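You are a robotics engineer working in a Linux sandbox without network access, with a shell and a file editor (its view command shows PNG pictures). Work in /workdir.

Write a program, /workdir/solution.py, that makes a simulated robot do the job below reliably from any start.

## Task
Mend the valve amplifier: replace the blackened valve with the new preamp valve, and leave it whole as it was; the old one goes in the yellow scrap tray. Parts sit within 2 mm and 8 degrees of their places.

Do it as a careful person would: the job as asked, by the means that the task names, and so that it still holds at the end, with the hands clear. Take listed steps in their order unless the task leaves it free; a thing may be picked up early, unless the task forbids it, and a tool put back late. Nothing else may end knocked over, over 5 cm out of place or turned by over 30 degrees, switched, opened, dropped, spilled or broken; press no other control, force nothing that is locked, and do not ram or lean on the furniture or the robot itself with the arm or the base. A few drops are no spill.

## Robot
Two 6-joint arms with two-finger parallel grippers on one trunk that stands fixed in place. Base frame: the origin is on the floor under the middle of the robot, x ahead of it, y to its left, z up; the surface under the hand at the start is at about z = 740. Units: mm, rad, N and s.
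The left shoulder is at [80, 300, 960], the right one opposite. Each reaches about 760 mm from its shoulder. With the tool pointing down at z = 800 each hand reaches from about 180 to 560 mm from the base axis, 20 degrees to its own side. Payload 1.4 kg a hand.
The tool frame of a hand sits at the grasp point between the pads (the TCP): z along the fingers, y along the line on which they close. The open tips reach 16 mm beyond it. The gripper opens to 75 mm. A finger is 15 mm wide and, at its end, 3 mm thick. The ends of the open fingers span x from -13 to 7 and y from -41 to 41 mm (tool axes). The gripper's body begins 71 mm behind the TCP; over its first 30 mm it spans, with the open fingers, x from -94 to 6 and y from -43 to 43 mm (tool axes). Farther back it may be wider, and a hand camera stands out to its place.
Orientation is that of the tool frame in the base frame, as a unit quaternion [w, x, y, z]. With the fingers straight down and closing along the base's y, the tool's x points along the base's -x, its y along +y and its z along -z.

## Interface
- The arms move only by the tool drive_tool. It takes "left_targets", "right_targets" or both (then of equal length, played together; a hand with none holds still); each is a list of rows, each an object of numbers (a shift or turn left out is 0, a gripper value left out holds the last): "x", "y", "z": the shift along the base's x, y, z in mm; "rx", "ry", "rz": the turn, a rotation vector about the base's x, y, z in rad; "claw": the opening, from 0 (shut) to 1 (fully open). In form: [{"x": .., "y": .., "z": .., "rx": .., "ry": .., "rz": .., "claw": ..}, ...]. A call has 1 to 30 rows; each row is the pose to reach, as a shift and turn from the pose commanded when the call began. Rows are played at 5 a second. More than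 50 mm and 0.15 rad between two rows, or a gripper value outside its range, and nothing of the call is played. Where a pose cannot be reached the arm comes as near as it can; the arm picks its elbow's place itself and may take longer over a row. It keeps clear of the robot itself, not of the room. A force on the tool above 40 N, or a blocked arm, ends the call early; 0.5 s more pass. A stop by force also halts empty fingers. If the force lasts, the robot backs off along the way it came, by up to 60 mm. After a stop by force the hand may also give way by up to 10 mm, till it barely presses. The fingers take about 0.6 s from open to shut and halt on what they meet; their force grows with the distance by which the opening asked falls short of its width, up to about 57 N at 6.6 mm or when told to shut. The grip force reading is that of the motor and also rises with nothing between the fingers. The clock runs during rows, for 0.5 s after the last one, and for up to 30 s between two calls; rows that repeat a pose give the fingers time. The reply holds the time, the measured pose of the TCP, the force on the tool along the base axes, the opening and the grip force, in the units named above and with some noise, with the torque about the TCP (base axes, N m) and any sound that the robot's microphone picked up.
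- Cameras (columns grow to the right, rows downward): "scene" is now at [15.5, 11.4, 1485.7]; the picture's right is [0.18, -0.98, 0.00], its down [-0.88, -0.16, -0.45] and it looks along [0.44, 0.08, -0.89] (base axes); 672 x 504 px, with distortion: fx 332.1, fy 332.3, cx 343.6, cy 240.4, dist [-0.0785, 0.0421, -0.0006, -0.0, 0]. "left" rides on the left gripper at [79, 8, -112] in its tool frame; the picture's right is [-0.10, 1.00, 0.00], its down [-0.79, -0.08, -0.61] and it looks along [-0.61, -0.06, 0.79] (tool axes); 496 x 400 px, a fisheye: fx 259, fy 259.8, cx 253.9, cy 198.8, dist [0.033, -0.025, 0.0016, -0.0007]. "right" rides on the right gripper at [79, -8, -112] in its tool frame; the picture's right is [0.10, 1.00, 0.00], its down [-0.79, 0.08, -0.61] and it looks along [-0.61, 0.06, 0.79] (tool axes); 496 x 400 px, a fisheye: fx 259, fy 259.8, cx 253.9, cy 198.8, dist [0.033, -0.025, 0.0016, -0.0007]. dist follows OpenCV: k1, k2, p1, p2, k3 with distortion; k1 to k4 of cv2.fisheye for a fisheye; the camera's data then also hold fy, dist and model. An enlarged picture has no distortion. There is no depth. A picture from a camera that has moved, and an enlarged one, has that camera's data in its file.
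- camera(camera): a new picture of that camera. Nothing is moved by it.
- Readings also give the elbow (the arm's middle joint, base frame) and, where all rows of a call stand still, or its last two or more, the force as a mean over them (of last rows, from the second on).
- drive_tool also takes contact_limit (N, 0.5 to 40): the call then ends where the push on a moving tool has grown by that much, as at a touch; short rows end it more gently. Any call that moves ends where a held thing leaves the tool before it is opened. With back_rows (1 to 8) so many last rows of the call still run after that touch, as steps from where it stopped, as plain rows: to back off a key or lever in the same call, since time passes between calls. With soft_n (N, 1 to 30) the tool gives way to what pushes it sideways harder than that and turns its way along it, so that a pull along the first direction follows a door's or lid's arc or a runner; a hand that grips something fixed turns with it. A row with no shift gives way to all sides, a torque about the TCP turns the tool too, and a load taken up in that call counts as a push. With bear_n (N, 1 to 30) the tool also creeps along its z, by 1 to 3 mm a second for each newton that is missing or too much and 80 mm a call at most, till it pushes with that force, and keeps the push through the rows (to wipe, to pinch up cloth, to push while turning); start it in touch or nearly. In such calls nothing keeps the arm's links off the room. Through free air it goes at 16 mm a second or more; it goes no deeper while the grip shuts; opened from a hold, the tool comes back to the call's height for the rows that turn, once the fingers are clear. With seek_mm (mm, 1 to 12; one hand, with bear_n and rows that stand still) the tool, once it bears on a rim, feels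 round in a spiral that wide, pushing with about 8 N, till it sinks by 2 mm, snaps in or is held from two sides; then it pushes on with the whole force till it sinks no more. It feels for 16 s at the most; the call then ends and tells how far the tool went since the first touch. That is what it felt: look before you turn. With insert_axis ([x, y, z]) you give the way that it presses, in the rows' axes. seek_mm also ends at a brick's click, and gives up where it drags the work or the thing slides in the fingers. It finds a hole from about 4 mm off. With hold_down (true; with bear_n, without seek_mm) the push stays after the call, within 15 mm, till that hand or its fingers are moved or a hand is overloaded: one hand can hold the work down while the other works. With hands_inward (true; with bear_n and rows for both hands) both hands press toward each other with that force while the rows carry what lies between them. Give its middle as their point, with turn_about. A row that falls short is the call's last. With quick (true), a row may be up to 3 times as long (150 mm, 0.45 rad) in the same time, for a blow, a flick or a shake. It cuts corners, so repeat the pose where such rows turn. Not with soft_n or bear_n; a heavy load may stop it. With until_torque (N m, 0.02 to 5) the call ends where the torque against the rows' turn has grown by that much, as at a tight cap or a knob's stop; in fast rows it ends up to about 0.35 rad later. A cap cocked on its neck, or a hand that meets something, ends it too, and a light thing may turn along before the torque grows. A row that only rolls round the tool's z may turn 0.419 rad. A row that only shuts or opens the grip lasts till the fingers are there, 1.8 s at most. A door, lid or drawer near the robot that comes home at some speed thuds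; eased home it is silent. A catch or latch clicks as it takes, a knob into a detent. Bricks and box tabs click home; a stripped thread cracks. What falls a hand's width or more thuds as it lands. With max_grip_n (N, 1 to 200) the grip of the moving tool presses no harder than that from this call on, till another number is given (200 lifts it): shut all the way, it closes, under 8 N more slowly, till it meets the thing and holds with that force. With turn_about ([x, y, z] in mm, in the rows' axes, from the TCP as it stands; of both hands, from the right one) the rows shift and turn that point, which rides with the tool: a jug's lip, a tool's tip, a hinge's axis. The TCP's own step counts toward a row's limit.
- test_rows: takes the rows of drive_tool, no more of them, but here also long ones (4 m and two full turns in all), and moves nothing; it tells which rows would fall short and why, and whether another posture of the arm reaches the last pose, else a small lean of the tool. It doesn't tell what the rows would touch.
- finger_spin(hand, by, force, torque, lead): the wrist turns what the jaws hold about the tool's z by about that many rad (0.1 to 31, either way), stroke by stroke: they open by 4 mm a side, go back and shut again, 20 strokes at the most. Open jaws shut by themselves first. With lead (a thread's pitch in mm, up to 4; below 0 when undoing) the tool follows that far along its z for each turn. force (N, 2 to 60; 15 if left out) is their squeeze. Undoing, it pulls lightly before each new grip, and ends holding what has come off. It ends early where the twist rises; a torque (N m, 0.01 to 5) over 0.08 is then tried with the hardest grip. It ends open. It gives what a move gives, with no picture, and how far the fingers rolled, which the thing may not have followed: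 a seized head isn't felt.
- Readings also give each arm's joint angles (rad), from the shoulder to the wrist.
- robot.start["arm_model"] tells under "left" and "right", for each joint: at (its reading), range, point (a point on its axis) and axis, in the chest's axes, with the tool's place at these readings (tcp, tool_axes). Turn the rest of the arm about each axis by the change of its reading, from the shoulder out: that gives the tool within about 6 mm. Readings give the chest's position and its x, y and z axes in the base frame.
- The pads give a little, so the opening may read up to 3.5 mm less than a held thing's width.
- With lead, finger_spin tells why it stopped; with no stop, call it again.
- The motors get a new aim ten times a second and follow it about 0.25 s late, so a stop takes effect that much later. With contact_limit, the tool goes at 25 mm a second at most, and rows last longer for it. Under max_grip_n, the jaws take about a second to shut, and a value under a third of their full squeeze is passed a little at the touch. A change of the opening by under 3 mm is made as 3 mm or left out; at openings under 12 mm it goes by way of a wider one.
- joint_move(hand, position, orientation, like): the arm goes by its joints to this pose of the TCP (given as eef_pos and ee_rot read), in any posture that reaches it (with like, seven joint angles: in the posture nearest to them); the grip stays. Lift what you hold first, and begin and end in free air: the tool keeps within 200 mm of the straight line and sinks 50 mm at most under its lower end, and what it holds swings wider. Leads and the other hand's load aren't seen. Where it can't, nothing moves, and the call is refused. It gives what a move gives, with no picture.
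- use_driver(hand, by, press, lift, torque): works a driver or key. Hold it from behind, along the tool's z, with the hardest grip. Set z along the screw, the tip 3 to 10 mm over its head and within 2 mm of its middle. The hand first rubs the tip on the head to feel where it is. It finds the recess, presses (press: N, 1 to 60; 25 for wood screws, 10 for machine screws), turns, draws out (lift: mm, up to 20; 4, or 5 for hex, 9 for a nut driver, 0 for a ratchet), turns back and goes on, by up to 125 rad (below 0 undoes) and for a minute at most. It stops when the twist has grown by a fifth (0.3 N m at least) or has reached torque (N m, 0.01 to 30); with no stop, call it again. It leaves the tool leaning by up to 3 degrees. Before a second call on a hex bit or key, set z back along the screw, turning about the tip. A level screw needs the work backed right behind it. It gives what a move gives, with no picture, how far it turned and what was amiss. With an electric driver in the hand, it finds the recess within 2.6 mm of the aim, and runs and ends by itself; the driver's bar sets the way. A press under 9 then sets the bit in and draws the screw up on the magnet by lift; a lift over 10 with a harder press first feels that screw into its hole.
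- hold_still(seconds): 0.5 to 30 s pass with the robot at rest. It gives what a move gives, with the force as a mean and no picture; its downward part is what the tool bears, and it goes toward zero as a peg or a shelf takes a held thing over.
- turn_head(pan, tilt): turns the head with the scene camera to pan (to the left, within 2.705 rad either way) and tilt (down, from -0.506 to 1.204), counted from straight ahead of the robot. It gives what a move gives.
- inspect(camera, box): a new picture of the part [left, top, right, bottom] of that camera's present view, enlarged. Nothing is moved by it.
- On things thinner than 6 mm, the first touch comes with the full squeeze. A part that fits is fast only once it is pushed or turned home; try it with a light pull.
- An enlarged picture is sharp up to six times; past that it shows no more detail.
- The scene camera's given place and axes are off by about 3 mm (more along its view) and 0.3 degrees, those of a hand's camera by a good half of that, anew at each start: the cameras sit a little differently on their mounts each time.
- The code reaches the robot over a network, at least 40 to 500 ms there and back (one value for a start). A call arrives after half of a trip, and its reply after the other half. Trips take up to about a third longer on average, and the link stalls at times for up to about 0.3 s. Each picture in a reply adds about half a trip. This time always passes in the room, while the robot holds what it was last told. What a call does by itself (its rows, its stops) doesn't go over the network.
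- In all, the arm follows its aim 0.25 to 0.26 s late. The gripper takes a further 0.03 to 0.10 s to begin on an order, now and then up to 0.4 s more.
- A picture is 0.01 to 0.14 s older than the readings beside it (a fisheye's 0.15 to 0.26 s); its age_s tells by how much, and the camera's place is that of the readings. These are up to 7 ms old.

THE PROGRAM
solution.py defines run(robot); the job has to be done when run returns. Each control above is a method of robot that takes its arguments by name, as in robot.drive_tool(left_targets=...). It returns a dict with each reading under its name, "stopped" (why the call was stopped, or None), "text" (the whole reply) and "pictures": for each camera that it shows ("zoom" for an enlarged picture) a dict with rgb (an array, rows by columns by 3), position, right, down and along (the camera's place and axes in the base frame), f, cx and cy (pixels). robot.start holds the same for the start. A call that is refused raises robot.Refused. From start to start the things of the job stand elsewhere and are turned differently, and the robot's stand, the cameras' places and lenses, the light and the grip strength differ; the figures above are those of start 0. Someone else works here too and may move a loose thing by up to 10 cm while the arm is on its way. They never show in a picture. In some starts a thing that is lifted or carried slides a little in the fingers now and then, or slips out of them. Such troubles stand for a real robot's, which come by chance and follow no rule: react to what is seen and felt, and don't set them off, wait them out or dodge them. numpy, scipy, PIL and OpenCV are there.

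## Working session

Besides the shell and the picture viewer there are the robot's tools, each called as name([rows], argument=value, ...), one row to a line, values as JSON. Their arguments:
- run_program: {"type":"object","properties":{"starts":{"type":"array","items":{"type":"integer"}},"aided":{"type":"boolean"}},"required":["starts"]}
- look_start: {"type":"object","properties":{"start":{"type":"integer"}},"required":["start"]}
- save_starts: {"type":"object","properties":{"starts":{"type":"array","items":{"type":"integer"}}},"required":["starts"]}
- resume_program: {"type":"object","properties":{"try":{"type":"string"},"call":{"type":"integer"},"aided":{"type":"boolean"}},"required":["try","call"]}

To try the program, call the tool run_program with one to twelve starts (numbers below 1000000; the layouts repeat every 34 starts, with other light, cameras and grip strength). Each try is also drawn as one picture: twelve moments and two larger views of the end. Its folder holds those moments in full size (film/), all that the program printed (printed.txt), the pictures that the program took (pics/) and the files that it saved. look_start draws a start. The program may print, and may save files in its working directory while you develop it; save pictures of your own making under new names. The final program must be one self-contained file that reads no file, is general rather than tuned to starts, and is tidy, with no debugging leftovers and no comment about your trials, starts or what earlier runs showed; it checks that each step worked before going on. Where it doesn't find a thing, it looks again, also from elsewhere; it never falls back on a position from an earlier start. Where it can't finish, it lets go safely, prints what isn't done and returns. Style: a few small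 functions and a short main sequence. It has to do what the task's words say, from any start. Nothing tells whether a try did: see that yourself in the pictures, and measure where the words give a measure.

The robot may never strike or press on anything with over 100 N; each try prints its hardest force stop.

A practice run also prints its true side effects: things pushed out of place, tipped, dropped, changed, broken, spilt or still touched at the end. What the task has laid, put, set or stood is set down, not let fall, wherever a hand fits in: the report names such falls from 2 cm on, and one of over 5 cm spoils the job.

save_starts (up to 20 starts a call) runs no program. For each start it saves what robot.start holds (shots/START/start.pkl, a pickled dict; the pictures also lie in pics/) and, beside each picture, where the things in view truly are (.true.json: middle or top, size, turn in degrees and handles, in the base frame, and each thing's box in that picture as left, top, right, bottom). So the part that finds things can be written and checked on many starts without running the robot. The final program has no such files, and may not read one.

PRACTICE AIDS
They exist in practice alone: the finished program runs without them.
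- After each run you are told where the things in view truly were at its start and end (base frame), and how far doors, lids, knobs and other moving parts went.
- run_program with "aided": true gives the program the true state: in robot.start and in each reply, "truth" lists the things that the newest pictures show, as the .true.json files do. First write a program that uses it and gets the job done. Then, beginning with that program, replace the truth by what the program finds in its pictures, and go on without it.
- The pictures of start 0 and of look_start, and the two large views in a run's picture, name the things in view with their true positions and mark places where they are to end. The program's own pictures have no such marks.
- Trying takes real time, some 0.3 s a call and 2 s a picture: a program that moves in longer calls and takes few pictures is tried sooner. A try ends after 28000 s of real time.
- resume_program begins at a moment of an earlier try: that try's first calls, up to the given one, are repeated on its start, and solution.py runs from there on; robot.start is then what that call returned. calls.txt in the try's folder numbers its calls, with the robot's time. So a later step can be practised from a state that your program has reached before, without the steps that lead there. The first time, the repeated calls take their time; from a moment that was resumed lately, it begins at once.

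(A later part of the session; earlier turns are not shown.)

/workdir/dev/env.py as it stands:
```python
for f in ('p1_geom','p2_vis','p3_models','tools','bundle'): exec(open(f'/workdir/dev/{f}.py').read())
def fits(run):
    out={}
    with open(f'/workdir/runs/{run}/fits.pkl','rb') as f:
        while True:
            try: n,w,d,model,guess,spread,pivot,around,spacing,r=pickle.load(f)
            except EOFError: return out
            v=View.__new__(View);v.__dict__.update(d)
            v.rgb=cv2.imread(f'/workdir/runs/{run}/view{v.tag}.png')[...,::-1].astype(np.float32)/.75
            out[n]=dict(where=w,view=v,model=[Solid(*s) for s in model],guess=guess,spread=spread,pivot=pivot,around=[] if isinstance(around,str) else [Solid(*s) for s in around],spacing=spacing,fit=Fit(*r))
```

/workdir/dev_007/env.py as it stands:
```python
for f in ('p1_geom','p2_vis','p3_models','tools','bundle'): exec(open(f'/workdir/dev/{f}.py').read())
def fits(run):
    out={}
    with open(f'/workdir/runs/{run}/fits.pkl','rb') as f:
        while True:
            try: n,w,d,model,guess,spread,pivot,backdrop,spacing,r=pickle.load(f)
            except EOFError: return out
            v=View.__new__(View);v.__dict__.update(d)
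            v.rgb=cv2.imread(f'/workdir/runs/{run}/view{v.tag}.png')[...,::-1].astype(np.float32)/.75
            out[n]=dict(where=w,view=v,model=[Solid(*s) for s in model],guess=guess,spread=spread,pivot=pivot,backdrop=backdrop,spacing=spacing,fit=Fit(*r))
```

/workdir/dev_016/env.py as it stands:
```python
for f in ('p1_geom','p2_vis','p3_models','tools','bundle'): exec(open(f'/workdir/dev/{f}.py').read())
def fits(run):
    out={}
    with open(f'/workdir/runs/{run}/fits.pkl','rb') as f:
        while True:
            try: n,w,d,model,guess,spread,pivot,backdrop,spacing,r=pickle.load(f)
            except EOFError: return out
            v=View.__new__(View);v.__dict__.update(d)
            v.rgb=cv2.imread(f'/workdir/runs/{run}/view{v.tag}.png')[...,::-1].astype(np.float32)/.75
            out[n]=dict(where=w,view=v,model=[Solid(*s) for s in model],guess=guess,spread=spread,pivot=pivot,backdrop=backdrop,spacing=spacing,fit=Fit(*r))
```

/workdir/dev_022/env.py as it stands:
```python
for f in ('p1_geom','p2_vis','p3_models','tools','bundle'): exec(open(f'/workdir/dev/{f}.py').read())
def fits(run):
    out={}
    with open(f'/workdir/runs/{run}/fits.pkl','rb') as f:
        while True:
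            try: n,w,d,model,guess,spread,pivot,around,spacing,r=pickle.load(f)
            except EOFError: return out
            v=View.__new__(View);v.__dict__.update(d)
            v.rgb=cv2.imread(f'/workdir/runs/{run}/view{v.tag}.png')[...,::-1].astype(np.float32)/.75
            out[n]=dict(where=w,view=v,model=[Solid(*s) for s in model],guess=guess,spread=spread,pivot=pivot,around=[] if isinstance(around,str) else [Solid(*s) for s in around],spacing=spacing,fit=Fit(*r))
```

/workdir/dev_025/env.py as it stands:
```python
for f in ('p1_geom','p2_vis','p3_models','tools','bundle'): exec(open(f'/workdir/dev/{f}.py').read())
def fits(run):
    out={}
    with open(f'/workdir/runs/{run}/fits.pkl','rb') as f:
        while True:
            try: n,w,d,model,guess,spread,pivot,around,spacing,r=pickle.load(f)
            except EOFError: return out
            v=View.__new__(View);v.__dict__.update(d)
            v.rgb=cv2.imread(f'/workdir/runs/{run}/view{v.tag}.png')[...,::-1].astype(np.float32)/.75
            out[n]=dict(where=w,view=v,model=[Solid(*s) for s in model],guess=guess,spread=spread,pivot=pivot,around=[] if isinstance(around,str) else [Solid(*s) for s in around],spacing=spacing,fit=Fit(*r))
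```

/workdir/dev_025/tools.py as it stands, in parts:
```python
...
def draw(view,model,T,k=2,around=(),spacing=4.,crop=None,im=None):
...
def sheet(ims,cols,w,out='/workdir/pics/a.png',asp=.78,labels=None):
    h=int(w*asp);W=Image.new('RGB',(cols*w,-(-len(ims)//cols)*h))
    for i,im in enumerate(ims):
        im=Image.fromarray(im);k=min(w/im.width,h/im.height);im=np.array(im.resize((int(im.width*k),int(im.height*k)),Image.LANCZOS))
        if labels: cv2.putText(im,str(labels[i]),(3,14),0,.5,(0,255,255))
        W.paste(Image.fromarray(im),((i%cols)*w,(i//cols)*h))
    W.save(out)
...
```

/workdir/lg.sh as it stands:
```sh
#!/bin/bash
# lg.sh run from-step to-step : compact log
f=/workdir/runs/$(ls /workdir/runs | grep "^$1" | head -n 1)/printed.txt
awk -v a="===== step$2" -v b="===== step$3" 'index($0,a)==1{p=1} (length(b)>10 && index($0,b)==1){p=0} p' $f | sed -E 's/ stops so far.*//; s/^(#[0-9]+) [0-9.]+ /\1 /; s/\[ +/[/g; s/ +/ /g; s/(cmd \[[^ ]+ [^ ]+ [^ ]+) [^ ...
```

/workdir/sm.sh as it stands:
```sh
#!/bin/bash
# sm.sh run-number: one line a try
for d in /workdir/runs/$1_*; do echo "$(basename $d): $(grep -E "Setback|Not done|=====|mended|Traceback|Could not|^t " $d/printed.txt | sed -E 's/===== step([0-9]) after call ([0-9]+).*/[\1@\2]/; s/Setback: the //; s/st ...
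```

run_program(starts=[109,116,106,104,111,110,117,108], aided=true)

```text
start 109: the program ran to its end; ended at 255 s after 107 calls; force stops 0; side effects: none; picture: runs/029_start109/film.png
truly, at the start (base frame, mm): valve cage middle [427.0, 80.0, 861.0], turned -90.0 degrees; preamp valve middle [480.0, 310.0, 784.0], turned -90.0 degrees; power valve middle [427.0, 80.0, 833.0], turned -90.0 degrees; rectifier valve middle [427.0, 10.0, 829.0], turned -90.0 degrees; shield can middle [427.0, 150.0, 835.0], turned -90.0 degrees; yellow scrap tray top [511.0, -185.0, 744.0], turned -92.0 degrees; valve stand middle [480.0, 310.0, 752.0], turned -90.0 degrees; yellow scrap tray middle [511.0, -185.0, 755.0], turned -92.0 degrees; valve amplifier middle [450.0, 80.0, 800.0], turned -90.0 degrees; leaflet middle [717.0, 93.0, 873.0], turned -96.0 degrees
truly, at the end (base frame, mm): valve cage middle [258.0, -85.0, 799.0], turned -108.0 degrees; preamp valve middle [480.0, 310.0, 784.0], turned -90.0 degrees; power valve middle [427.0, 80.0, 833.0], turned -90.0 degrees; rectifier valve middle [427.0, 10.0, 829.0], turned -90.0 degrees; shield can middle [427.0, 150.0, 835.0], turned -90.0 degrees; blackened valve middle [427.0, 150.0, 824.0], turned -90.0 degrees; yellow scrap tray top [511.0, -185.0, 744.0], turned -92.0 degrees; valve stand middle [480.0, 310.0, 752.0], turned -90.0 degrees; yellow scrap tray middle [511.0, -185.0, 755.0], turned -92.0 degrees

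start 116: the program ran to its end; ended at 310 s after 135 calls; force stops 0; side effects: none; picture: runs/029_start116/film.png
truly, at the start (base frame, mm): valve cage middle [427.0, 30.0, 861.0], turned -90.0 degrees; preamp valve middle [477.0, 279.0, 784.0], turned -87.0 degrees; power valve middle [427.0, 30.0, 833.0], turned -90.0 degrees; rectifier valve middle [427.0, -40.0, 829.0], turned -90.0 degrees; shield can middle [427.0, 100.0, 835.0], turned -90.0 degrees; yellow scrap tray top [488.0, -266.0, 744.0], turned -91.0 degrees; valve stand middle [477.0, 279.0, 752.0], turned -87.0 degrees; yellow scrap tray middle [488.0, -266.0, 755.0], turned -91.0 degrees; valve amplifier middle [450.0, 30.0, 800.0], turned -90.0 degrees; leaflet middle [740.0, 5.0, 873.0], turned -74.0 degrees
truly, at the end (base frame, mm): valve cage middle [307.0, -148.0, 807.0], turned -103.0 degrees; preamp valve middle [477.0, 279.0, 784.0], turned -87.0 degrees; power valve middle [427.0, 30.0, 833.0], turned -90.0 degrees; rectifier valve middle [427.0, -40.0, 829.0], turned -90.0 degrees; shield can middle [427.0, 100.0, 835.0], turned -90.0 degrees; blackened valve middle [427.0, 100.0, 824.0], turned -90.0 degrees; yellow scrap tray top [488.0, -266.0, 744.0], turned -91.0 degrees; valve stand middle [477.0, 279.0, 752.0], turned -87.0 degrees; yellow scrap tray middle [488.0, -266.0, 755.0], turned -91.0 degrees

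start 106: the program ran to its end; ended at 280 s after 115 calls; force stops 0; side effects: none; picture: runs/029_start106/film.png
truly, at the start (base frame, mm): valve cage middle [477.0, 80.0, 861.0], turned -90.0 degrees; preamp valve middle [529.0, 319.0, 784.0], turned -86.0 degrees; power valve middle [477.0, 80.0, 833.0], turned -90.0 degrees; rectifier valve middle [477.0, 10.0, 829.0], turned -90.0 degrees; shield can middle [477.0, 150.0, 835.0], turned -90.0 degrees; yellow scrap tray top [540.0, -190.0, 744.0], turned -90.0 degrees; valve stand middle [529.0, 319.0, 752.0], turned -86.0 degrees; yellow scrap tray middle [540.0, -190.0, 755.0], turned -90.0 degrees; valve amplifier middle [500.0, 80.0, 800.0], turned -90.0 degrees; leaflet middle [759.0, -25.0, 873.0], turned -76.0 degrees
truly, at the end (base frame, mm): valve cage middle [304.0, -85.0, 799.0], turned -108.0 degrees; preamp valve middle [529.0, 319.0, 784.0], turned -86.0 degrees; power valve middle [477.0, 80.0, 833.0], turned -90.0 degrees; rectifier valve middle [477.0, 10.0, 829.0], turned -90.0 degrees; shield can middle [477.0, 150.0, 835.0], turned -90.0 degrees; blackened valve middle [477.0, 150.0, 824.0], turned -90.0 degrees; yellow scrap tray top [540.0, -190.0, 744.0], turned -90.0 degrees; valve stand middle [529.0, 319.0, 752.0], turned -86.0 degrees; yellow scrap tray middle [540.0, -190.0, 755.0], turned -90.0 degrees

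start 104: the program ran to its end; ended at 281 s after 112 calls; force stops 0; side effects: none; picture: runs/029_start104/film.png
truly, at the start (base frame, mm): valve cage middle [477.0, 30.0, 861.0], turned -90.0 degrees; preamp valve middle [528.0, 276.0, 784.0], turned -94.0 degrees; power valve middle [477.0, 30.0, 833.0], turned -90.0 degrees; rectifier valve middle [477.0, -40.0, 829.0], turned -90.0 degrees; shield can middle [477.0, 100.0, 835.0], turned -90.0 degrees; yellow scrap tray top [561.0, -259.0, 744.0], turned -61.0 degrees; valve stand middle [528.0, 276.0, 752.0], turned -94.0 degrees; yellow scrap tray middle [561.0, -259.0, 755.0], turned -61.0 degrees; valve amplifier middle [500.0, 30.0, 800.0], turned -90.0 degrees
truly, at the end (base frame, mm): valve cage middle [296.0, -136.0, 799.0], turned -104.0 degrees; preamp valve middle [528.0, 276.0, 784.0], turned -94.0 degrees; power valve middle [477.0, 30.0, 833.0], turned -90.0 degrees; rectifier valve middle [477.0, -40.0, 829.0], turned -90.0 degrees; shield can middle [477.0, 100.0, 835.0], turned -90.0 degrees; blackened valve middle [477.0, 100.0, 824.0], turned -90.0 degrees; yellow scrap tray top [561.0, -259.0, 744.0], turned -61.0 degrees; valve stand middle [528.0, 276.0, 752.0], turned -94.0 degrees; yellow scrap tray middle [561.0, -259.0, 755.0], turned -61.0 degrees

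start 111: the program ran to its end; ended at 311 s after 128 calls; force stops 0; side effects: none; picture: runs/029_start111/film.png
truly, at the start (base frame, mm): valve cage middle [427.0, -20.0, 861.0], turned -90.0 degrees; preamp valve middle [480.0, 210.0, 784.0], turned -90.0 degrees; power valve middle [427.0, -20.0, 833.0], turned -90.0 degrees; rectifier valve middle [427.0, -90.0, 829.0], turned -90.0 degrees; shield can middle [427.0, 50.0, 835.0], turned -90.0 degrees; yellow scrap tray top [484.0, -270.0, 744.0], turned -75.0 degrees; yellow scrap tray middle [484.0, -270.0, 755.0], turned -75.0 degrees; valve stand middle [480.0, 210.0, 752.0], turned -90.0 degrees; valve amplifier middle [450.0, -20.0, 800.0], turned -90.0 degrees; leaflet middle [736.0, -40.0, 873.0], turned -78.0 degrees
truly, at the end (base frame, mm): valve cage middle [256.0, -183.0, 799.0], turned -104.0 degrees; preamp valve middle [480.0, 210.0, 784.0], turned -90.0 degrees; power valve middle [427.0, -20.0, 833.0], turned -90.0 degrees; rectifier valve middle [427.0, -90.0, 829.0], turned -90.0 degrees; shield can middle [427.0, 50.0, 835.0], turned -90.0 degrees; blackened valve middle [427.0, 50.0, 824.0], turned -90.0 degrees; yellow scrap tray top [484.0, -270.0, 744.0], turned -75.0 degrees; yellow scrap tray middle [484.0, -270.0, 755.0], turned -75.0 degrees; valve stand middle [480.0, 210.0, 752.0], turned -90.0 degrees

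start 110: the program ran to its end; ended at 277 s after 110 calls; force stops 0; side effects: none; picture: runs/029_start110/film.png
truly, at the start (base frame, mm): valve cage middle [377.0, 30.0, 861.0], turned -90.0 degrees; preamp valve middle [425.0, 276.0, 784.0], turned -96.0 degrees; power valve middle [377.0, 30.0, 833.0], turned -90.0 degrees; shield can middle [377.0, 100.0, 835.0], turned -90.0 degrees; yellow scrap tray top [442.0, -253.0, 744.0], turned -93.0 degrees; valve stand middle [425.0, 276.0, 752.0], turned -96.0 degrees; yellow scrap tray middle [442.0, -253.0, 755.0], turned -93.0 degrees; valve amplifier middle [400.0, 30.0, 800.0], turned -90.0 degrees; leaflet middle [667.0, 29.0, 873.0], turned -80.0 degrees
truly, at the end (base frame, mm): valve cage middle [208.0, -133.0, 799.0], turned -96.0 degrees; preamp valve middle [425.0, 276.0, 784.0], turned -96.0 degrees; power valve middle [377.0, 30.0, 833.0], turned -90.0 degrees; rectifier valve middle [377.0, -40.0, 829.0], turned -90.0 degrees; shield can middle [377.0, 100.0, 835.0], turned -90.0 degrees; blackened valve middle [377.0, 100.0, 824.0], turned -90.0 degrees; yellow scrap tray top [442.0, -253.0, 744.0], turned -93.0 degrees; valve stand middle [425.0, 276.0, 752.0], turned -96.0 degrees; yellow scrap tray middle [442.0, -253.0, 755.0], turned -93.0 degrees

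start 117: the program ran to its end; ended at 302 s after 115 calls; force stops 0; side effects: none; picture: runs/029_start117/film.png
truly, at the start (base frame, mm): valve cage middle [377.0, 130.0, 861.0], turned -90.0 degrees; preamp valve middle [423.0, 379.0, 784.0], turned -102.0 degrees; power valve middle [377.0, 130.0, 833.0], turned -90.0 degrees; rectifier valve middle [377.0, 60.0, 829.0], turned -90.0 degrees; shield can middle [377.0, 200.0, 835.0], turned -90.0 degrees; yellow scrap tray top [467.0, -150.0, 744.0], turned -115.0 degrees; valve stand middle [423.0, 379.0, 752.0], turned -102.0 degrees; valve amplifier middle [400.0, 130.0, 800.0], turned -90.0 degrees; yellow scrap tray middle [467.0, -150.0, 755.0], turned -115.0 degrees; leaflet middle [674.0, 203.0, 873.0], turned -84.0 degrees
truly, at the end (base frame, mm): valve cage middle [212.0, -33.0, 799.0], turned -98.0 degrees; preamp valve middle [423.0, 379.0, 784.0], turned -102.0 degrees; power valve middle [377.0, 130.0, 833.0], turned -90.0 degrees; rectifier valve middle [377.0, 60.0, 829.0], turned -90.0 degrees; shield can middle [377.0, 200.0, 835.0], turned -90.0 degrees; blackened valve middle [377.0, 200.0, 824.0], turned -90.0 degrees; yellow scrap tray top [467.0, -150.0, 744.0], turned -115.0 degrees; valve stand middle [423.0, 379.0, 752.0], turned -102.0 degrees; valve amplifier middle [400.0, 130.0, 800.0], turned -90.0 degrees; yellow scrap tray middle [467.0, -150.0, 755.0], turned -115.0 degrees

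start 108: the program crashed; ended at 88 s after 49 calls; force stops 0; side effects: va cage is still touched; picture: runs/029_start108/film.png
truly, at the start (base frame, mm): valve cage middle [377.0, -20.0, 861.0], turned -90.0 degrees; preamp valve middle [423.0, 214.0, 784.0], turned -85.0 degrees; power valve middle [377.0, -20.0, 833.0], turned -90.0 degrees; rectifier valve middle [377.0, -90.0, 829.0], turned -90.0 degrees; shield can middle [377.0, 50.0, 835.0], turned -90.0 degrees; yellow scrap tray top [440.0, -287.0, 744.0], turned -97.0 degrees; yellow scrap tray middle [440.0, -287.0, 755.0], turned -97.0 degrees; valve stand middle [423.0, 214.0, 752.0], turned -85.0 degrees; valve amplifier middle [400.0, -20.0, 800.0], turned -90.0 degrees; leaflet middle [648.0, -113.0, 873.0], turned -98.0 degrees
truly, at the end (base frame, mm): valve cage middle [267.0, -190.0, 799.0], turned -90.0 degrees; preamp valve middle [423.0, 214.0, 784.0], turned -85.0 degrees; power valve middle [377.0, -20.0, 833.0], turned -90.0 degrees; rectifier valve middle [377.0, -90.0, 829.0], turned -90.0 degrees; shield can middle [377.0, 50.0, 835.0], turned -90.0 degrees; blackened valve middle [377.0, 50.0, 824.0], turned -90.0 degrees; yellow scrap tray top [440.0, -287.0, 744.0], turned -97.0 degrees; yellow scrap tray middle [440.0, -287.0, 755.0], turned -97.0 degrees; valve amplifier middle [400.0, -20.0, 800.0], turned -90.0 degrees; leaflet middle [648.0, -113.0, 873.0], turned -98.0 degrees; valve stand middle [423.0, 214.0, 752.0], turned -85.0 degrees
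-3.  -0.  -0.1  0.1] short [-0.7  0.4 -1.2  0.3  0.  -0. ] F [0.1 0.2 1.8] w 13.6 53.1
#38 59.9 l d3<lower<set_down<put_aside tool [ 260.2 -191.   856. ] cmd [ 0.2  0.1 -3.   0.1 -0.1  0. ] short [ 0.4  1.1 -2.   0.2 -0.1  0.1] F [-2.5  3.6  4.3] w 13.6 54.2
#39 61.5 l d3<set_opening<let_go<set_down<put_aside tool [ 263.6 -198.   860.3] cmd [0. 0. 0. 0. 0. 0.] short [-3.4  7.  -4.3  2.   1.2 -0. ] F [-1.2  3.5  2. ] w 49.7 0.1
#40 63.6 l d3<move<let_go<set_down<put_aside tool [ 265.7 -200.4  918.5] cmd [ 0.  0. 60. -0.  0. -0.] short [-2.1  2.4  1.8  0.6  0.3  0.1] F [ 0.1 -1.8 -3.1] w 49.7 0.0
--- survey step0 after call 40
#41 65.1 l d3<move<rise<travel<park tool [ 265.2 -199.9  949.8] cmd [ 0.   0.  31.5  0.  -0.   0. ] short [ 0.5 -0.5  0.2 -0.1  0.  -0.1] F [ 0.   0.2 -2.9] w 49.7 0.1
#42 71.0 l d3<move<travel<park<survey tool [ 271.9  420.3 1002.4] cmd [  4.8 619.9  50.2  22.5  24.4  87.7] short [-1.9 -0.3 -2.4  0.8  0.   0.5] F [-2.2 -1.5 -2.4] w 49.7 0.1
      truth cage [267, -190, 799] 0 0
   fit12 survey<survey pose [369.7 -19.5 803.7   0.    0.    0.1] d [-0.2 -0.   0.   0.   0.   0. ] share 0.74 n 358
   fit13 best<look_for<locate pose [ 259.1 -188.6  741.4    0.7    0.6    0.2] d [14.2  2.6 -0.3  0.7  0.6 -9.9] share 0.80 n 238
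#47 84.0 r d3<move<travel tool [ 312.3 -199.6  951.4] cmd [ 43.1 222.4 -50.9   0.5  22.    0.7] short [-0.2 -1.4 -1.4 -0.3  0.6 -1.2] F [-3.3 -1.4 -2. ] w 0.0 41.7
#48 86.2 r d3<move<travel tool [ 309.9 -199.6  869.7] cmd [ -0.2  -1.4 -82.9  -0.6   0.6  -1.1] short [ 2.2 -1.4 -1.2 -0.1 -0.7 -0.1] F [1.2 0.4 1.3] w 0.0 41.5
#49 87.9 r d3<move<settle tool [ 304.1 -201.8  842.3] cmd [  2.1  -1.7 -37.2  -0.1  -0.7  -0.1] short [ 7.9  0.5 -9.8 -0.1 -2.4  0.6] F [ 4.1 -0.6 30.7] w 0.0 40.9
Traceback (most recent call last):
  File "solution.py", line 1098, in run
    _run(robot)
    ~~~~^^^^^^^
  File "solution.py", line 985, in run
    if not complete(bench, part, deliver, is_done):
           ~~~~~~~~^^^^^^^^^^^^^^^^^^^^^^^^^^^^^^^
  File "solution.py", line 1118, in complete
    arm.settle(at(52, 74), 3)
    ~~~~~~~~~~^^^^^^^^^^^^^^^
  File "solution.py", line 485, in settle
    raise Trouble(f"the {self.side} hand does not get where it should")
<run_path>.Trouble: the right hand does not get where it should
```

```bash
cd /workdir && ./sm.sh 029; for d in runs/029_*; do echo $d; ./lg.sh $(basename $d) 1 | grep -E "d3<tip_up|truth cage|Setback|mended|Not done" | cut -c1-120 | head -22; done
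```

```text
029_start104: [0@0] [1@53] cage is not to be seen where it was looked for. cage is not to be seen where it was looked for. cage is not to be seen where it was looked for. cage is not to be seen where it was looked for. cage is not to be seen where it was looked for. cage is not to be seen where it was looked for. Not done: put the cage back on. t 280.5 cpu 82 
029_start106: [0@0] [1@58] cage is not to be seen where it was looked for. cage is not to be seen where it was looked for. cage is not to be seen where it was looked for. cage is not to be seen where it was looked for. cage is not to be seen where it was looked for. cage is not to be seen where it was looked for. Not done: put the cage back on. t 279.6 cpu 87 
029_start108: [0@0] Traceback (most recent call last): 
029_start109: [0@0] [1@51] cage is not to be seen where it was looked for. cage is not to be seen where it was looked for. cage is not to be seen where it was looked for. cage is not to be seen where it was looked for. cage is not to be seen where it was looked for. cage is not to be seen where it was looked for. Not done: put the cage back on. t 254.7 cpu 87 
029_start110: [0@0] [1@54] cage is not to be seen where it was looked for. cage is not to be seen where it was looked for. cage is not to be seen where it was looked for. cage is not to be seen where it was looked for. cage is not to be seen where it was looked for. cage is not to be seen where it was looked for. Not done: put the cage back on. t 276.5 cpu 77 
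029_start111: [0@0] [1@51] cage is not to be seen where it was looked for. cage is not to be seen where it was looked for. cage is not to be seen where it was looked for. cage is not to be seen where it was looked for. cage is not to be seen where it was looked for. cage is not to be seen where it was looked for. Not done: put the cage back on. t 310.7 cpu 86 
029_start116: [0@0] [1@49] cage is not to be seen where it was looked for. cage is not to be seen where it was looked for. cage is not to be seen where it was looked for. cage is not to be seen where it was looked for. cage is not to be seen where it was looked for. cage is not to be seen where it was looked for. Not done: put the cage back on. t 310.2 cpu 131 
029_start117: [0@0] [1@59] cage is not to be seen where it was looked for. cage is not to be seen where it was looked for. cage is not to be seen where it was looked for. cage is not to be seen where it was looked for. cage is not to be seen where it was looked for. cage is not to be seen where it was looked for. Not done: put the cage back on. t 301.6 cpu 83 
runs/029_start104
 truth cage [296, -136, 799] -14 0
Setback: the cage is not to be seen where it was looked for.
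Setback: the cage is not to be seen where it was looked for.
Setback: the cage is not to be seen where it was looked for.
Setback: the cage is not to be seen where it was looked for.
Setback: the cage is not to be seen where it was looked for.
Setback: the cage is not to be seen where it was looked for.
Not done: put the cage back on.
runs/029_start106
 truth cage [304, -85, 799] -18 0
Setback: the cage is not to be seen where it was looked for.
Setback: the cage is not to be seen where it was looked for.
Setback: the cage is not to be seen where it was looked for.
Setback: the cage is not to be seen where it was looked for.
Setback: the cage is not to be seen where it was looked for.
Setback: the cage is not to be seen where it was looked for.
Not done: put the cage back on.
runs/029_start108
runs/029_start109
 truth cage [258, -85, 799] -18 0
Setback: the cage is not to be seen where it was looked for.
Setback: the cage is not to be seen where it was looked for.
Setback: the cage is not to be seen where it was looked for.
Setback: the cage is not to be seen where it was looked for.
Setback: the cage is not to be seen where it was looked for.
Setback: the cage is not to be seen where it was looked for.
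Not done: put the cage back on.
runs/029_start110
 truth cage [208, -133, 799] -6 0
Setback: the cage is not to be seen where it was looked for.
Setback: the cage is not to be seen where it was looked for.
Setback: the cage is not to be seen where it was looked for.
Setback: the cage is not to be seen where it was looked for.
Setback: the cage is not to be seen where it was looked for.
Setback: the cage is not to be seen where it was looked for.
Not done: put the cage back on.
runs/029_start111
 truth cage [256, -183, 799] -14 0
Setback: the cage is not to be seen where it was looked for.
Setback: the cage is not to be seen where it was looked for.
Setback: the cage is not to be seen where it was looked for.
Setback: the cage is not to be seen where it was looked for.
Setback: the cage is not to be seen where it was looked for.
Setback: the cage is not to be seen where it was looked for.
Not done: put the cage back on.
runs/029_start116
 truth cage [258, -137, 799] -13 0
Setback: the cage is not to be seen where it was looked for.
#77 r d3<tip_up [276.9 -165.3 842.6] cmd [-0. 0. -5.3] short [1.3 0.2 -3.7] F [3.5 -1.4 22. ] w 0.0 44.6
#78 r d3<tip_up [308.4 -175. 841.9] cmd [48.6 -11.6 -3.] short [17.1 -1.9 -2.3] F [-1.2 0.5 14.7] w 0.0 44.6
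#79 r d3<tip_up [300.3 -175.1 835.3] cmd [9.7 -2.3 -20.] short [17.8 -2.2 -13.4] F [2. -1.8 37.9] w 0.0 44.5
#80 r d3<tip_up [375.1 -187.8 822.8] cmd [38.9 -9.3 10.] short [-35.9 3.4 22.5] F [-4.4 0.3 0.6] w 0.0 44.0
 truth cage [307, -148, 807] -13 45
Setback: the cage is not to be seen where it was looked for.
Setback: the cage is not to be seen where it was looked for.
Setback: the cage is not to be seen where it was looked for.
Setback: the cage is not to be seen where it was looked for.
Setback: the cage is not to be seen where it was looked for.
Not done: put the cage back on.
runs/029_start117
 truth cage [212, -33, 799] -8 0
Setback: the cage is not to be seen where it was looked for.
Setback: the cage is not to be seen where it was looked for.
Setback: the cage is not to be seen where it was looked for.
Setback: the cage is not to be seen where it was looked for.
Setback: the cage is not to be seen where it was looked for.
Setback: the cage is not to be seen where it was looked for.
Not done: put the cage back on.
```

```bash
cd /workdir && for s in 104 110 116; do ./lg.sh 029_start$s 1 | cut -c1-170 | head -16; done
```

```text
===== step1 after call 53 cpu 15
--- survey step1 after call 53
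#54 r d3<move<rise<travel<park [350.5 -152. 948.3] cmd [0. 0. 41.7] short [1.8 1.1 1.7] F [0.2 0.1 -1. ] w 0.0 40.2
#55 r d3<move<travel<park<survey [269.7 -420.4 1001.8] cmd [-80.5 -268. 51.7] short [0.3 0.4 -1.8] F [-1.3 1.7 -2.1] w 0.0 41.3
 truth cage [296, -136, 799] -14 0
 fit14 survey<survey [472.4 30.1 806.9 0. 0. -0.1] d [0. 0. -0. 0. 0. 0.] share 0.89 n 442
 fit15 best<look_for<locate [290.8 -134.8 744.9 0.4 0.2 -13.5] d [-2.1 2.6 0. 0.4 0.2 -3.4] share 0.88 n 251
#60 l d3<move<travel<fetch [289. -135.6 951.6] cmd [19.6 -556. -52.9] short [2.1 -0.1 -1.6] F [-3.5 4.4 -1. ] w 59.8 0.0
#61 l d3<move<travel<fetch [289.3 -134.6 918.4] cmd [2.1 -0.1 -32.7] short [1.8 -1.1 0.5] F [0. -0.8 1.9] w 59.8 0.0
 fit16 anchor<see<fetch [472.4 30.1 806.9 0. 0. -0.1] d [0. 0. 0. 0. 0. 0.] share 0.00 n 0
 fit17 anchor<see<fetch [472.4 30.1 806.9 0. 0. -0.1] d [0. 0. 0. 0. 0. 0.] share 0.00 n 0
 fit18 anchor<see<fetch [472.4 30.1 806.9 0. 0. -0.1] d [0. 0. 0. 0. 0. 0.] share 0.00 n 0
 fit19 see<fetch [297.8 -145.3 742. -1.6 -3. -13.7] d [7. -10.5 -2.9 -2.4 -3. -0.2] share 0.31 n 106
Setback: the cage is not to be seen where it was looked for.
--- survey step1 after call 62
#63 l d3<move<rise<travel<park [291. -136.7 945.6] cmd [0. 0. 31.6] short [-1.7 2.1 4.4] F [-0.3 1. -1.6] w 59.8 0.1
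===== step1 after call 54 cpu 15
--- survey step1 after call 54
#55 r d3<move<rise<travel<park [260.6 -149.7 950.4] cmd [0. 0. 44.8] short [-0.1 -0.3 -0.4] F [0.4 0.9 -1.5] w 0.0 43.6
#56 r d3<move<travel<park<survey [265.5 -420.8 1000.9] cmd [9.4 -270.3 49.6] short [4.5 0.8 -0.9] F [-1.5 2.2 -2.6] w 0.0 44.1
 truth cage [208, -133, 799] -6 0
 fit14 survey<survey [377.9 31.2 798.4 0. 0. 0.2] d [-0. -0. -0. 0. 0. 0.] share 0.79 n 375
 fit15 best<look_for<locate [212.5 -134.1 734.5 -1.5 -1.5 -6.3] d [1.4 -0.6 -1.8 -1.6 -1.4 3.4] share 0.93 n 174
#61 l d3<move<travel<fetch [208.5 -128.5 946.5] cmd [-60. -550.9 -53.9] short [1.1 -2.5 3.5] F [-1.3 4.7 -1.2] w 59.8 0.0
#62 l d3<move<travel<fetch [210.5 -131.5 911.8] cmd [1.1 -2.5 -38.] short [-0.9 0.5 -3.3] F [-0.4 -0.5 1.4] w 59.8 0.0
 fit16 anchor<see<fetch [377.9 31.2 798.4 0. 0. 0.2] d [0. 0. 0. 0. 0. 0.] share 0.00 n 0
 fit17 anchor<see<fetch [377.9 31.2 798.4 0. 0. 0.2] d [0. 0. 0. 0. 0. 0.] share 0.00 n 0
 fit18 anchor<see<fetch [377.9 31.2 798.4 0. 0. 0.2] d [0. 0. 0. 0. 0. 0.] share 0.00 n 0
 fit19 see<fetch [213. -138.4 733.7 -1.3 -0.6 -5.7] d [0.5 -4.3 -0.9 0.2 0.9 0.6] share 0.41 n 100
Setback: the cage is not to be seen where it was looked for.
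--- survey step1 after call 63
#64 l d3<move<rise<travel<park [212.1 -134.3 947.2] cmd [0. 0. 38.2] short [-1.6 2.8 2.8] F [-1.7 -0.7 -2.6] w 59.8 0.0
===== step1 after call 49 cpu 15
--- survey step1 after call 49
#50 r d3<move<rise<travel<park [311.7 -154.7 949.1] cmd [0. 0. 47.2] short [-0.6 -0.4 0.9] F [1.7 0.6 -1. ] w 0.0 43.9
#51 r d3<move<travel<park<survey [265.9 -418.2 1000. ] cmd [-41.7 -265.3 50.9] short [4.1 -1.8 0.] F [0.6 -0.1 -0.9] w 0.0 44.3
 truth cage [258, -137, 799] -13 0
 fit14 survey<survey [432.8 23.9 799.8 0. 0. 0.2] d [0.1 0. 0. 0. 0. 0. ] share 0.82 n 424
 fit15 best<look_for<locate [264.8 -143.1 738.4 -0.7 -0.6 -13.4] d [19.5 -5.2 0.6 -0.7 -0.6 -13.6] share 0.74 n 239
#56 l d3<move<travel<fetch [264.7 -141.2 953.2] cmd [-4.8 -562.6 -51.3] short [-0.9 -0.4 -3.2] F [-2.5 3.9 -0.8] w 59.7 0.1
#57 l d3<move<travel<fetch [261.8 -137.6 911.1] cmd [-0.9 -0.4 -40.8] short [2. -4. 1.3] F [-0.6 -0.6 2.2] w 59.7 0.0
 fit16 anchor<see<fetch [432.8 23.9 799.8 0. 0. 0.2] d [0. 0. 0. 0. 0. 0.] share 0.00 n 0
 fit17 anchor<see<fetch [432.8 23.9 799.8 0. 0. 0.2] d [0. 0. 0. 0. 0. 0.] share 0.00 n 0
 fit18 anchor<see<fetch [432.8 23.9 799.8 0. 0. 0.2] d [0. 0. 0. 0. 0. 0.] share 0.00 n 0
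 fit19 see<fetch [262.3 -147.7 741.3 -1.2 1.9 -13.2] d [-2.5 -4.6 2.8 -0.2 2.5 0.2] share 0.38 n 101
Setback: the cage is not to be seen where it was looked for.
--- survey step1 after call 58
#59 l d3<move<rise<travel<park [263.3 -142.4 946.2] cmd [0. 0. 38.9] short [-1.5 4.8 3.8] F [1.5 -0.5 -3. ] w 59.7 0.1
```

```bash
cd /workdir && cat > dev/t32.py <<'EOF'
exec(open('/workdir/dev/env.py').read())
ims=[];lab=[]
for run,n in (('029_start104',19),('029_start110',19),('029_start116',19),('029_start109',19),('025_start109',84),('025_start109',88)):
    f=fits(run)[n]; ims.append(draw(f['view'],f['model'],f['fit'].pose,2,f['around'],f['spacing'])); lab.append(f"{run} {f['where']} {f['fit'].share:.2f} {f['fit'].count}")
sheet(ims,3,640,labels=lab)
EOF
python3 dev/t32.py
```

```text
(no output)
```

View /workdir/pics/a.png

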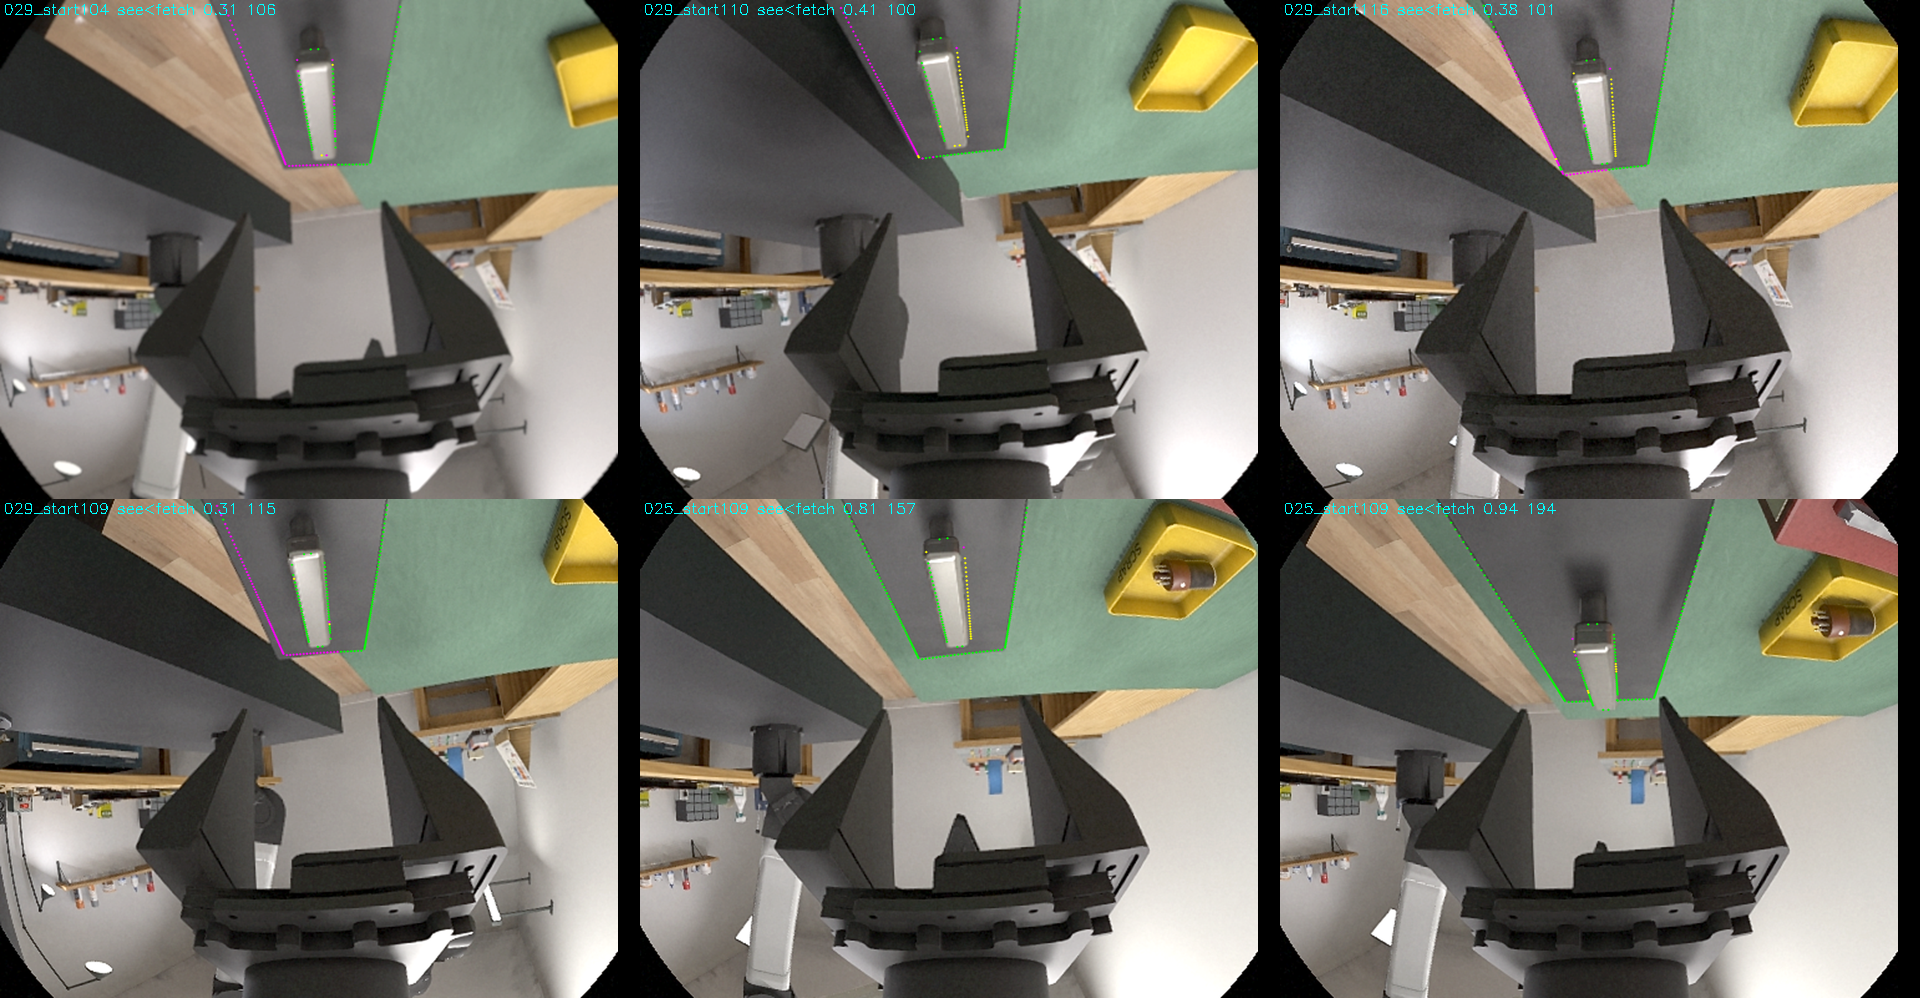

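```bash
cd /workdir && ./lg.sh 029_start116 1 | cut -c1-170 | sed -n 15,60p
```

```text
--- survey step1 after call 58
#59 l d3<move<rise<travel<park [263.3 -142.4 946.2] cmd [0. 0. 38.9] short [-1.5 4.8 3.8] F [1.5 -0.5 -3. ] w 59.7 0.1
#60 l d3<move<travel<park<survey [267.5 418. 1000. ] cmd [6.7 562.4 53.8] short [2.5 2. 0.] F [-1.5 -1.7 -1.8] w 59.7 0.1
 fit20 best<find<find<survey<survey [433. 26.3 802.2 0. 0. 0. ] d [-2. 16.3 0.2 0. 0. -12. ] share 0.82 n 413
 fit21 survey<survey [433.6 25.2 800.7 0. 0. 0.1] d [0.6 -1.1 -1.5 0. 0. 0.1] share 0.84 n 428
 fit22 best<look_for<locate [299.2 -148.9 796.1 -120.3 13.9 120.3] d [-16.5 14.1 21.9 0. 0. 6.6] share 0.65 n 257
#65 r d3<move<travel<tip_up [283.2 -168.1 952.7] cmd [13.2 253.5 -50.] short [-4.1 3.4 -2.7] F [-3.1 -2.1 -0.8] w 0.0 44.6
#66 r d3<move<travel<tip_up [278.9 -164.8 922.4] cmd [-4.1 3.4 -31.1] short [0.2 0.1 -0.8] F [0.2 -0.8 1.6] w 0.0 44.0
 fit23 anchor<see<tip_up [422.1 41.5 808.5 0. -2.5 4. ] d [-11.5 16.4 7.8 0. -2.5 3.9] share 0.78 n 380
 fit24 see<tip_up [299.1 -148.9 794.3 -120.9 14.2 119.5] d [-0.1 -0. -1.8 -0.2 -0.6 -0.2] share 0.49 n 262
#68 r d3<move<settle<tip_up [277.1 -162.2 869.9] cmd [-3.3 6.5 -51.5] short [1.5 -2.4 -0.2] F [-0.1 -0.3 2.1] w 0.0 44.3
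 fit25 anchor<see<tip_up [432.6 27.1 802.2 0.1 -0.1 0.4] d [-1. 2. 1.5 0.1 -0.1 0.3] share 0.70 n 310
 fit26 see<tip_up [298.7 -148.9 794.6 -121.1 14.2 119.2] d [-0.4 0.1 0.2 0. -0.3 -0. ] share 0.38 n 210
#70 r d3<move<settle<tip_up [277.8 -163.7 858.4] cmd [0.8 -1.4 -9.2] short [0.1 -0.8 1.4] F [-0.1 -0.4 2.1] w 0.0 44.5
#71 r d3<lower<tip_up [278.7 -163.7 856.8] cmd [0.1 -0.3 -3.] short [-0.8 -0.3 -1.4] F [-0.5 0. 2.5] w 0.0 44.4
#72 r d3<lower<tip_up [278.5 -164.5 854. ] cmd [-0.3 -0.3 -3.] short [-0.1 0.5 -0.2] F [0.1 -0.3 2. ] w 0.0 44.6
#73 r d3<lower<tip_up [277.9 -164.4 851.4] cmd [-0.2 0. -3.] short [0.4 -0.1 -0.4] F [0.1 -0.1 1.3] w 0.0 44.1
#74 r d3<lower<tip_up [278.2 -164.1 848.7] cmd [0. -0. -3.] short [-0.3 -0.3 -0.3] F [-0.7 -0.9 1.6] w 0.0 44.1
#75 r d3<lower<tip_up [278.3 -164.9 844.8] cmd [-0.1 -0.2 -3.] short [-0.2 0.6 0.9] F [2. 0.2 3.8] w 0.0 44.4
#76 r d3<lower<tip_up [278.2 -165.1 844.2] cmd [-0.1 0.2 -3.] short [-0. 0.4 -2.4] F [2.7 0.8 12.7] w 0.0 44.5
#77 r d3<tip_up [276.9 -165.3 842.6] cmd [-0. 0. -5.3] short [1.3 0.2 -3.7] F [3.5 -1.4 22. ] w 0.0 44.6
#78 r d3<tip_up [308.4 -175. 841.9] cmd [48.6 -11.6 -3.] short [17.1 -1.9 -2.3] F [-1.2 0.5 14.7] w 0.0 44.6
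#79 r d3<tip_up [300.3 -175.1 835.3] cmd [9.7 -2.3 -20.] short [17.8 -2.2 -13.4] F [2. -1.8 37.9] w 0.0 44.5
#80 r d3<tip_up [375.1 -187.8 822.8] cmd [38.9 -9.3 10.] short [-35.9 3.4 22.5] F [-4.4 0.3 0.6] w 0.0 44.0
 truth cage [307, -148, 807] -13 45
--- survey step1 after call 81
#82 r d3<move<rise<travel<park [375.8 -187.6 946.6] cmd [0. 0. 127.2] short [-0.7 -0.2 3.4] F [-0.4 0.4 -1.9] w 0.0 44.4
#83 r d3<move<travel<park<survey [270.1 -423.4 1004.3] cmd [-105.8 -232.4 53.4] short [-0.1 3.4 -4.3] F [2. -1.4 2. ] w 0.0 44.6
 fit27 best<find<find<survey<survey [432.9 26.2 802.5 0. 0. 0.1] d [2.9 -8.8 0.5 0. 0. 6.1] share 0.76 n 382
 fit28 survey<survey [433.5 25.2 800.8 0. 0. 0.1] d [0.7 -1. -1.7 0. 0. -0. ] share 0.79 n 375
 fit29 best<look_for<locate [355.2 -161.6 779.9 -120.6 13.3 120.6] d [10.9 -8.7 5.6 -0. -0. -12.7] share 0.54 n 230
 fit30 best<look_for<locate [355.2 -161.6 779.7 -120.6 13.3 120.6] d [10.8 7.9 5.4 0. 0. 7.3] share 0.52 n 223
 fit31 best<locate [355.2 -161.6 779.9 -120.6 13.3 120.6] d [10.9 -8.7 5.6 -0. -0. -12.7] share 0.54 n 230
#89 r d3<move<travel<tip_up [336.4 -176.6 947.9] cmd [65.1 245.8 -54.3] short [-1.2 -1. 2.1] F [-1.7 -1.3 -0.7] w 0.0 44.3
#90 r d3<move<travel<tip_up [332.8 -178.8 906.7] cmd [-1.2 -1. -42.5] short [2.4 1.2 -1.3] F [-0.6 -0.5 1.3] w 0.0 44.8
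 fit32 anchor<see<tip_up [435.3 22.9 798. -0.7 0.1 -0.6] d [1.8 -2.3 -2.8 -0.7 0.1 -0.7] share 0.70 n 274
 fit33 see<tip_up [341.2 -157. 777.7 -119.8 13.6 121.2] d [-14. 4.6 -2.1 0. 0.7 -0.2] share 0.10 n 151
Setback: the cage is not to be seen where it was looked for.
--- survey step1 after call 91
#92 r d3<move<rise<travel<park [335.8 -177.6 948.6] cmd [0. 0. 43.1] short [-2.4 -1.5 1.4] F [0. -0.1 -1.7] w 0.0 44.4
#93 r d3<move<travel<park<survey [267.1 -419.3 997.3] cmd [-65.8 -242.4 51.4] short [2.9 -0.7 2.7] F [0.7 -0.8 0.9] w 0.0 44.9
 fit34 best<find<find<survey<survey [431.6 23.3 800.6 0. 0. 0.2] d [-8.4 23.3 -1.4 0. 0. -17.8] share 0.75 n 358
 fit35 survey<survey [431.5 22.7 799.2 0. 0. 0.1] d [-0.1 -0.6 -1.4 0. 0. -0.1] share 0.74 n 364
 fit36 best<look_for<locate [292.8 -149.3 747.8 2.2 11.5 -12. ] d [-2.4 3.6 10.6 4.2 11. 7.8] share 0.55 n 170
#98 l d3<move<travel<fetch [319.5 -154.6 956.4] cmd [47.6 -574.1 -50.] short [-4.4 -1.5 -6.4] F [-5.5 4. -2. ] w 59.7 0.1
#99 l d3<move<travel<fetch [311.2 -151.3 930.6] cmd [-4.4 -1.5 -23.] short [3.9 -4.8 2.8] F [1. -1. 2.] w 59.7 0.0
```

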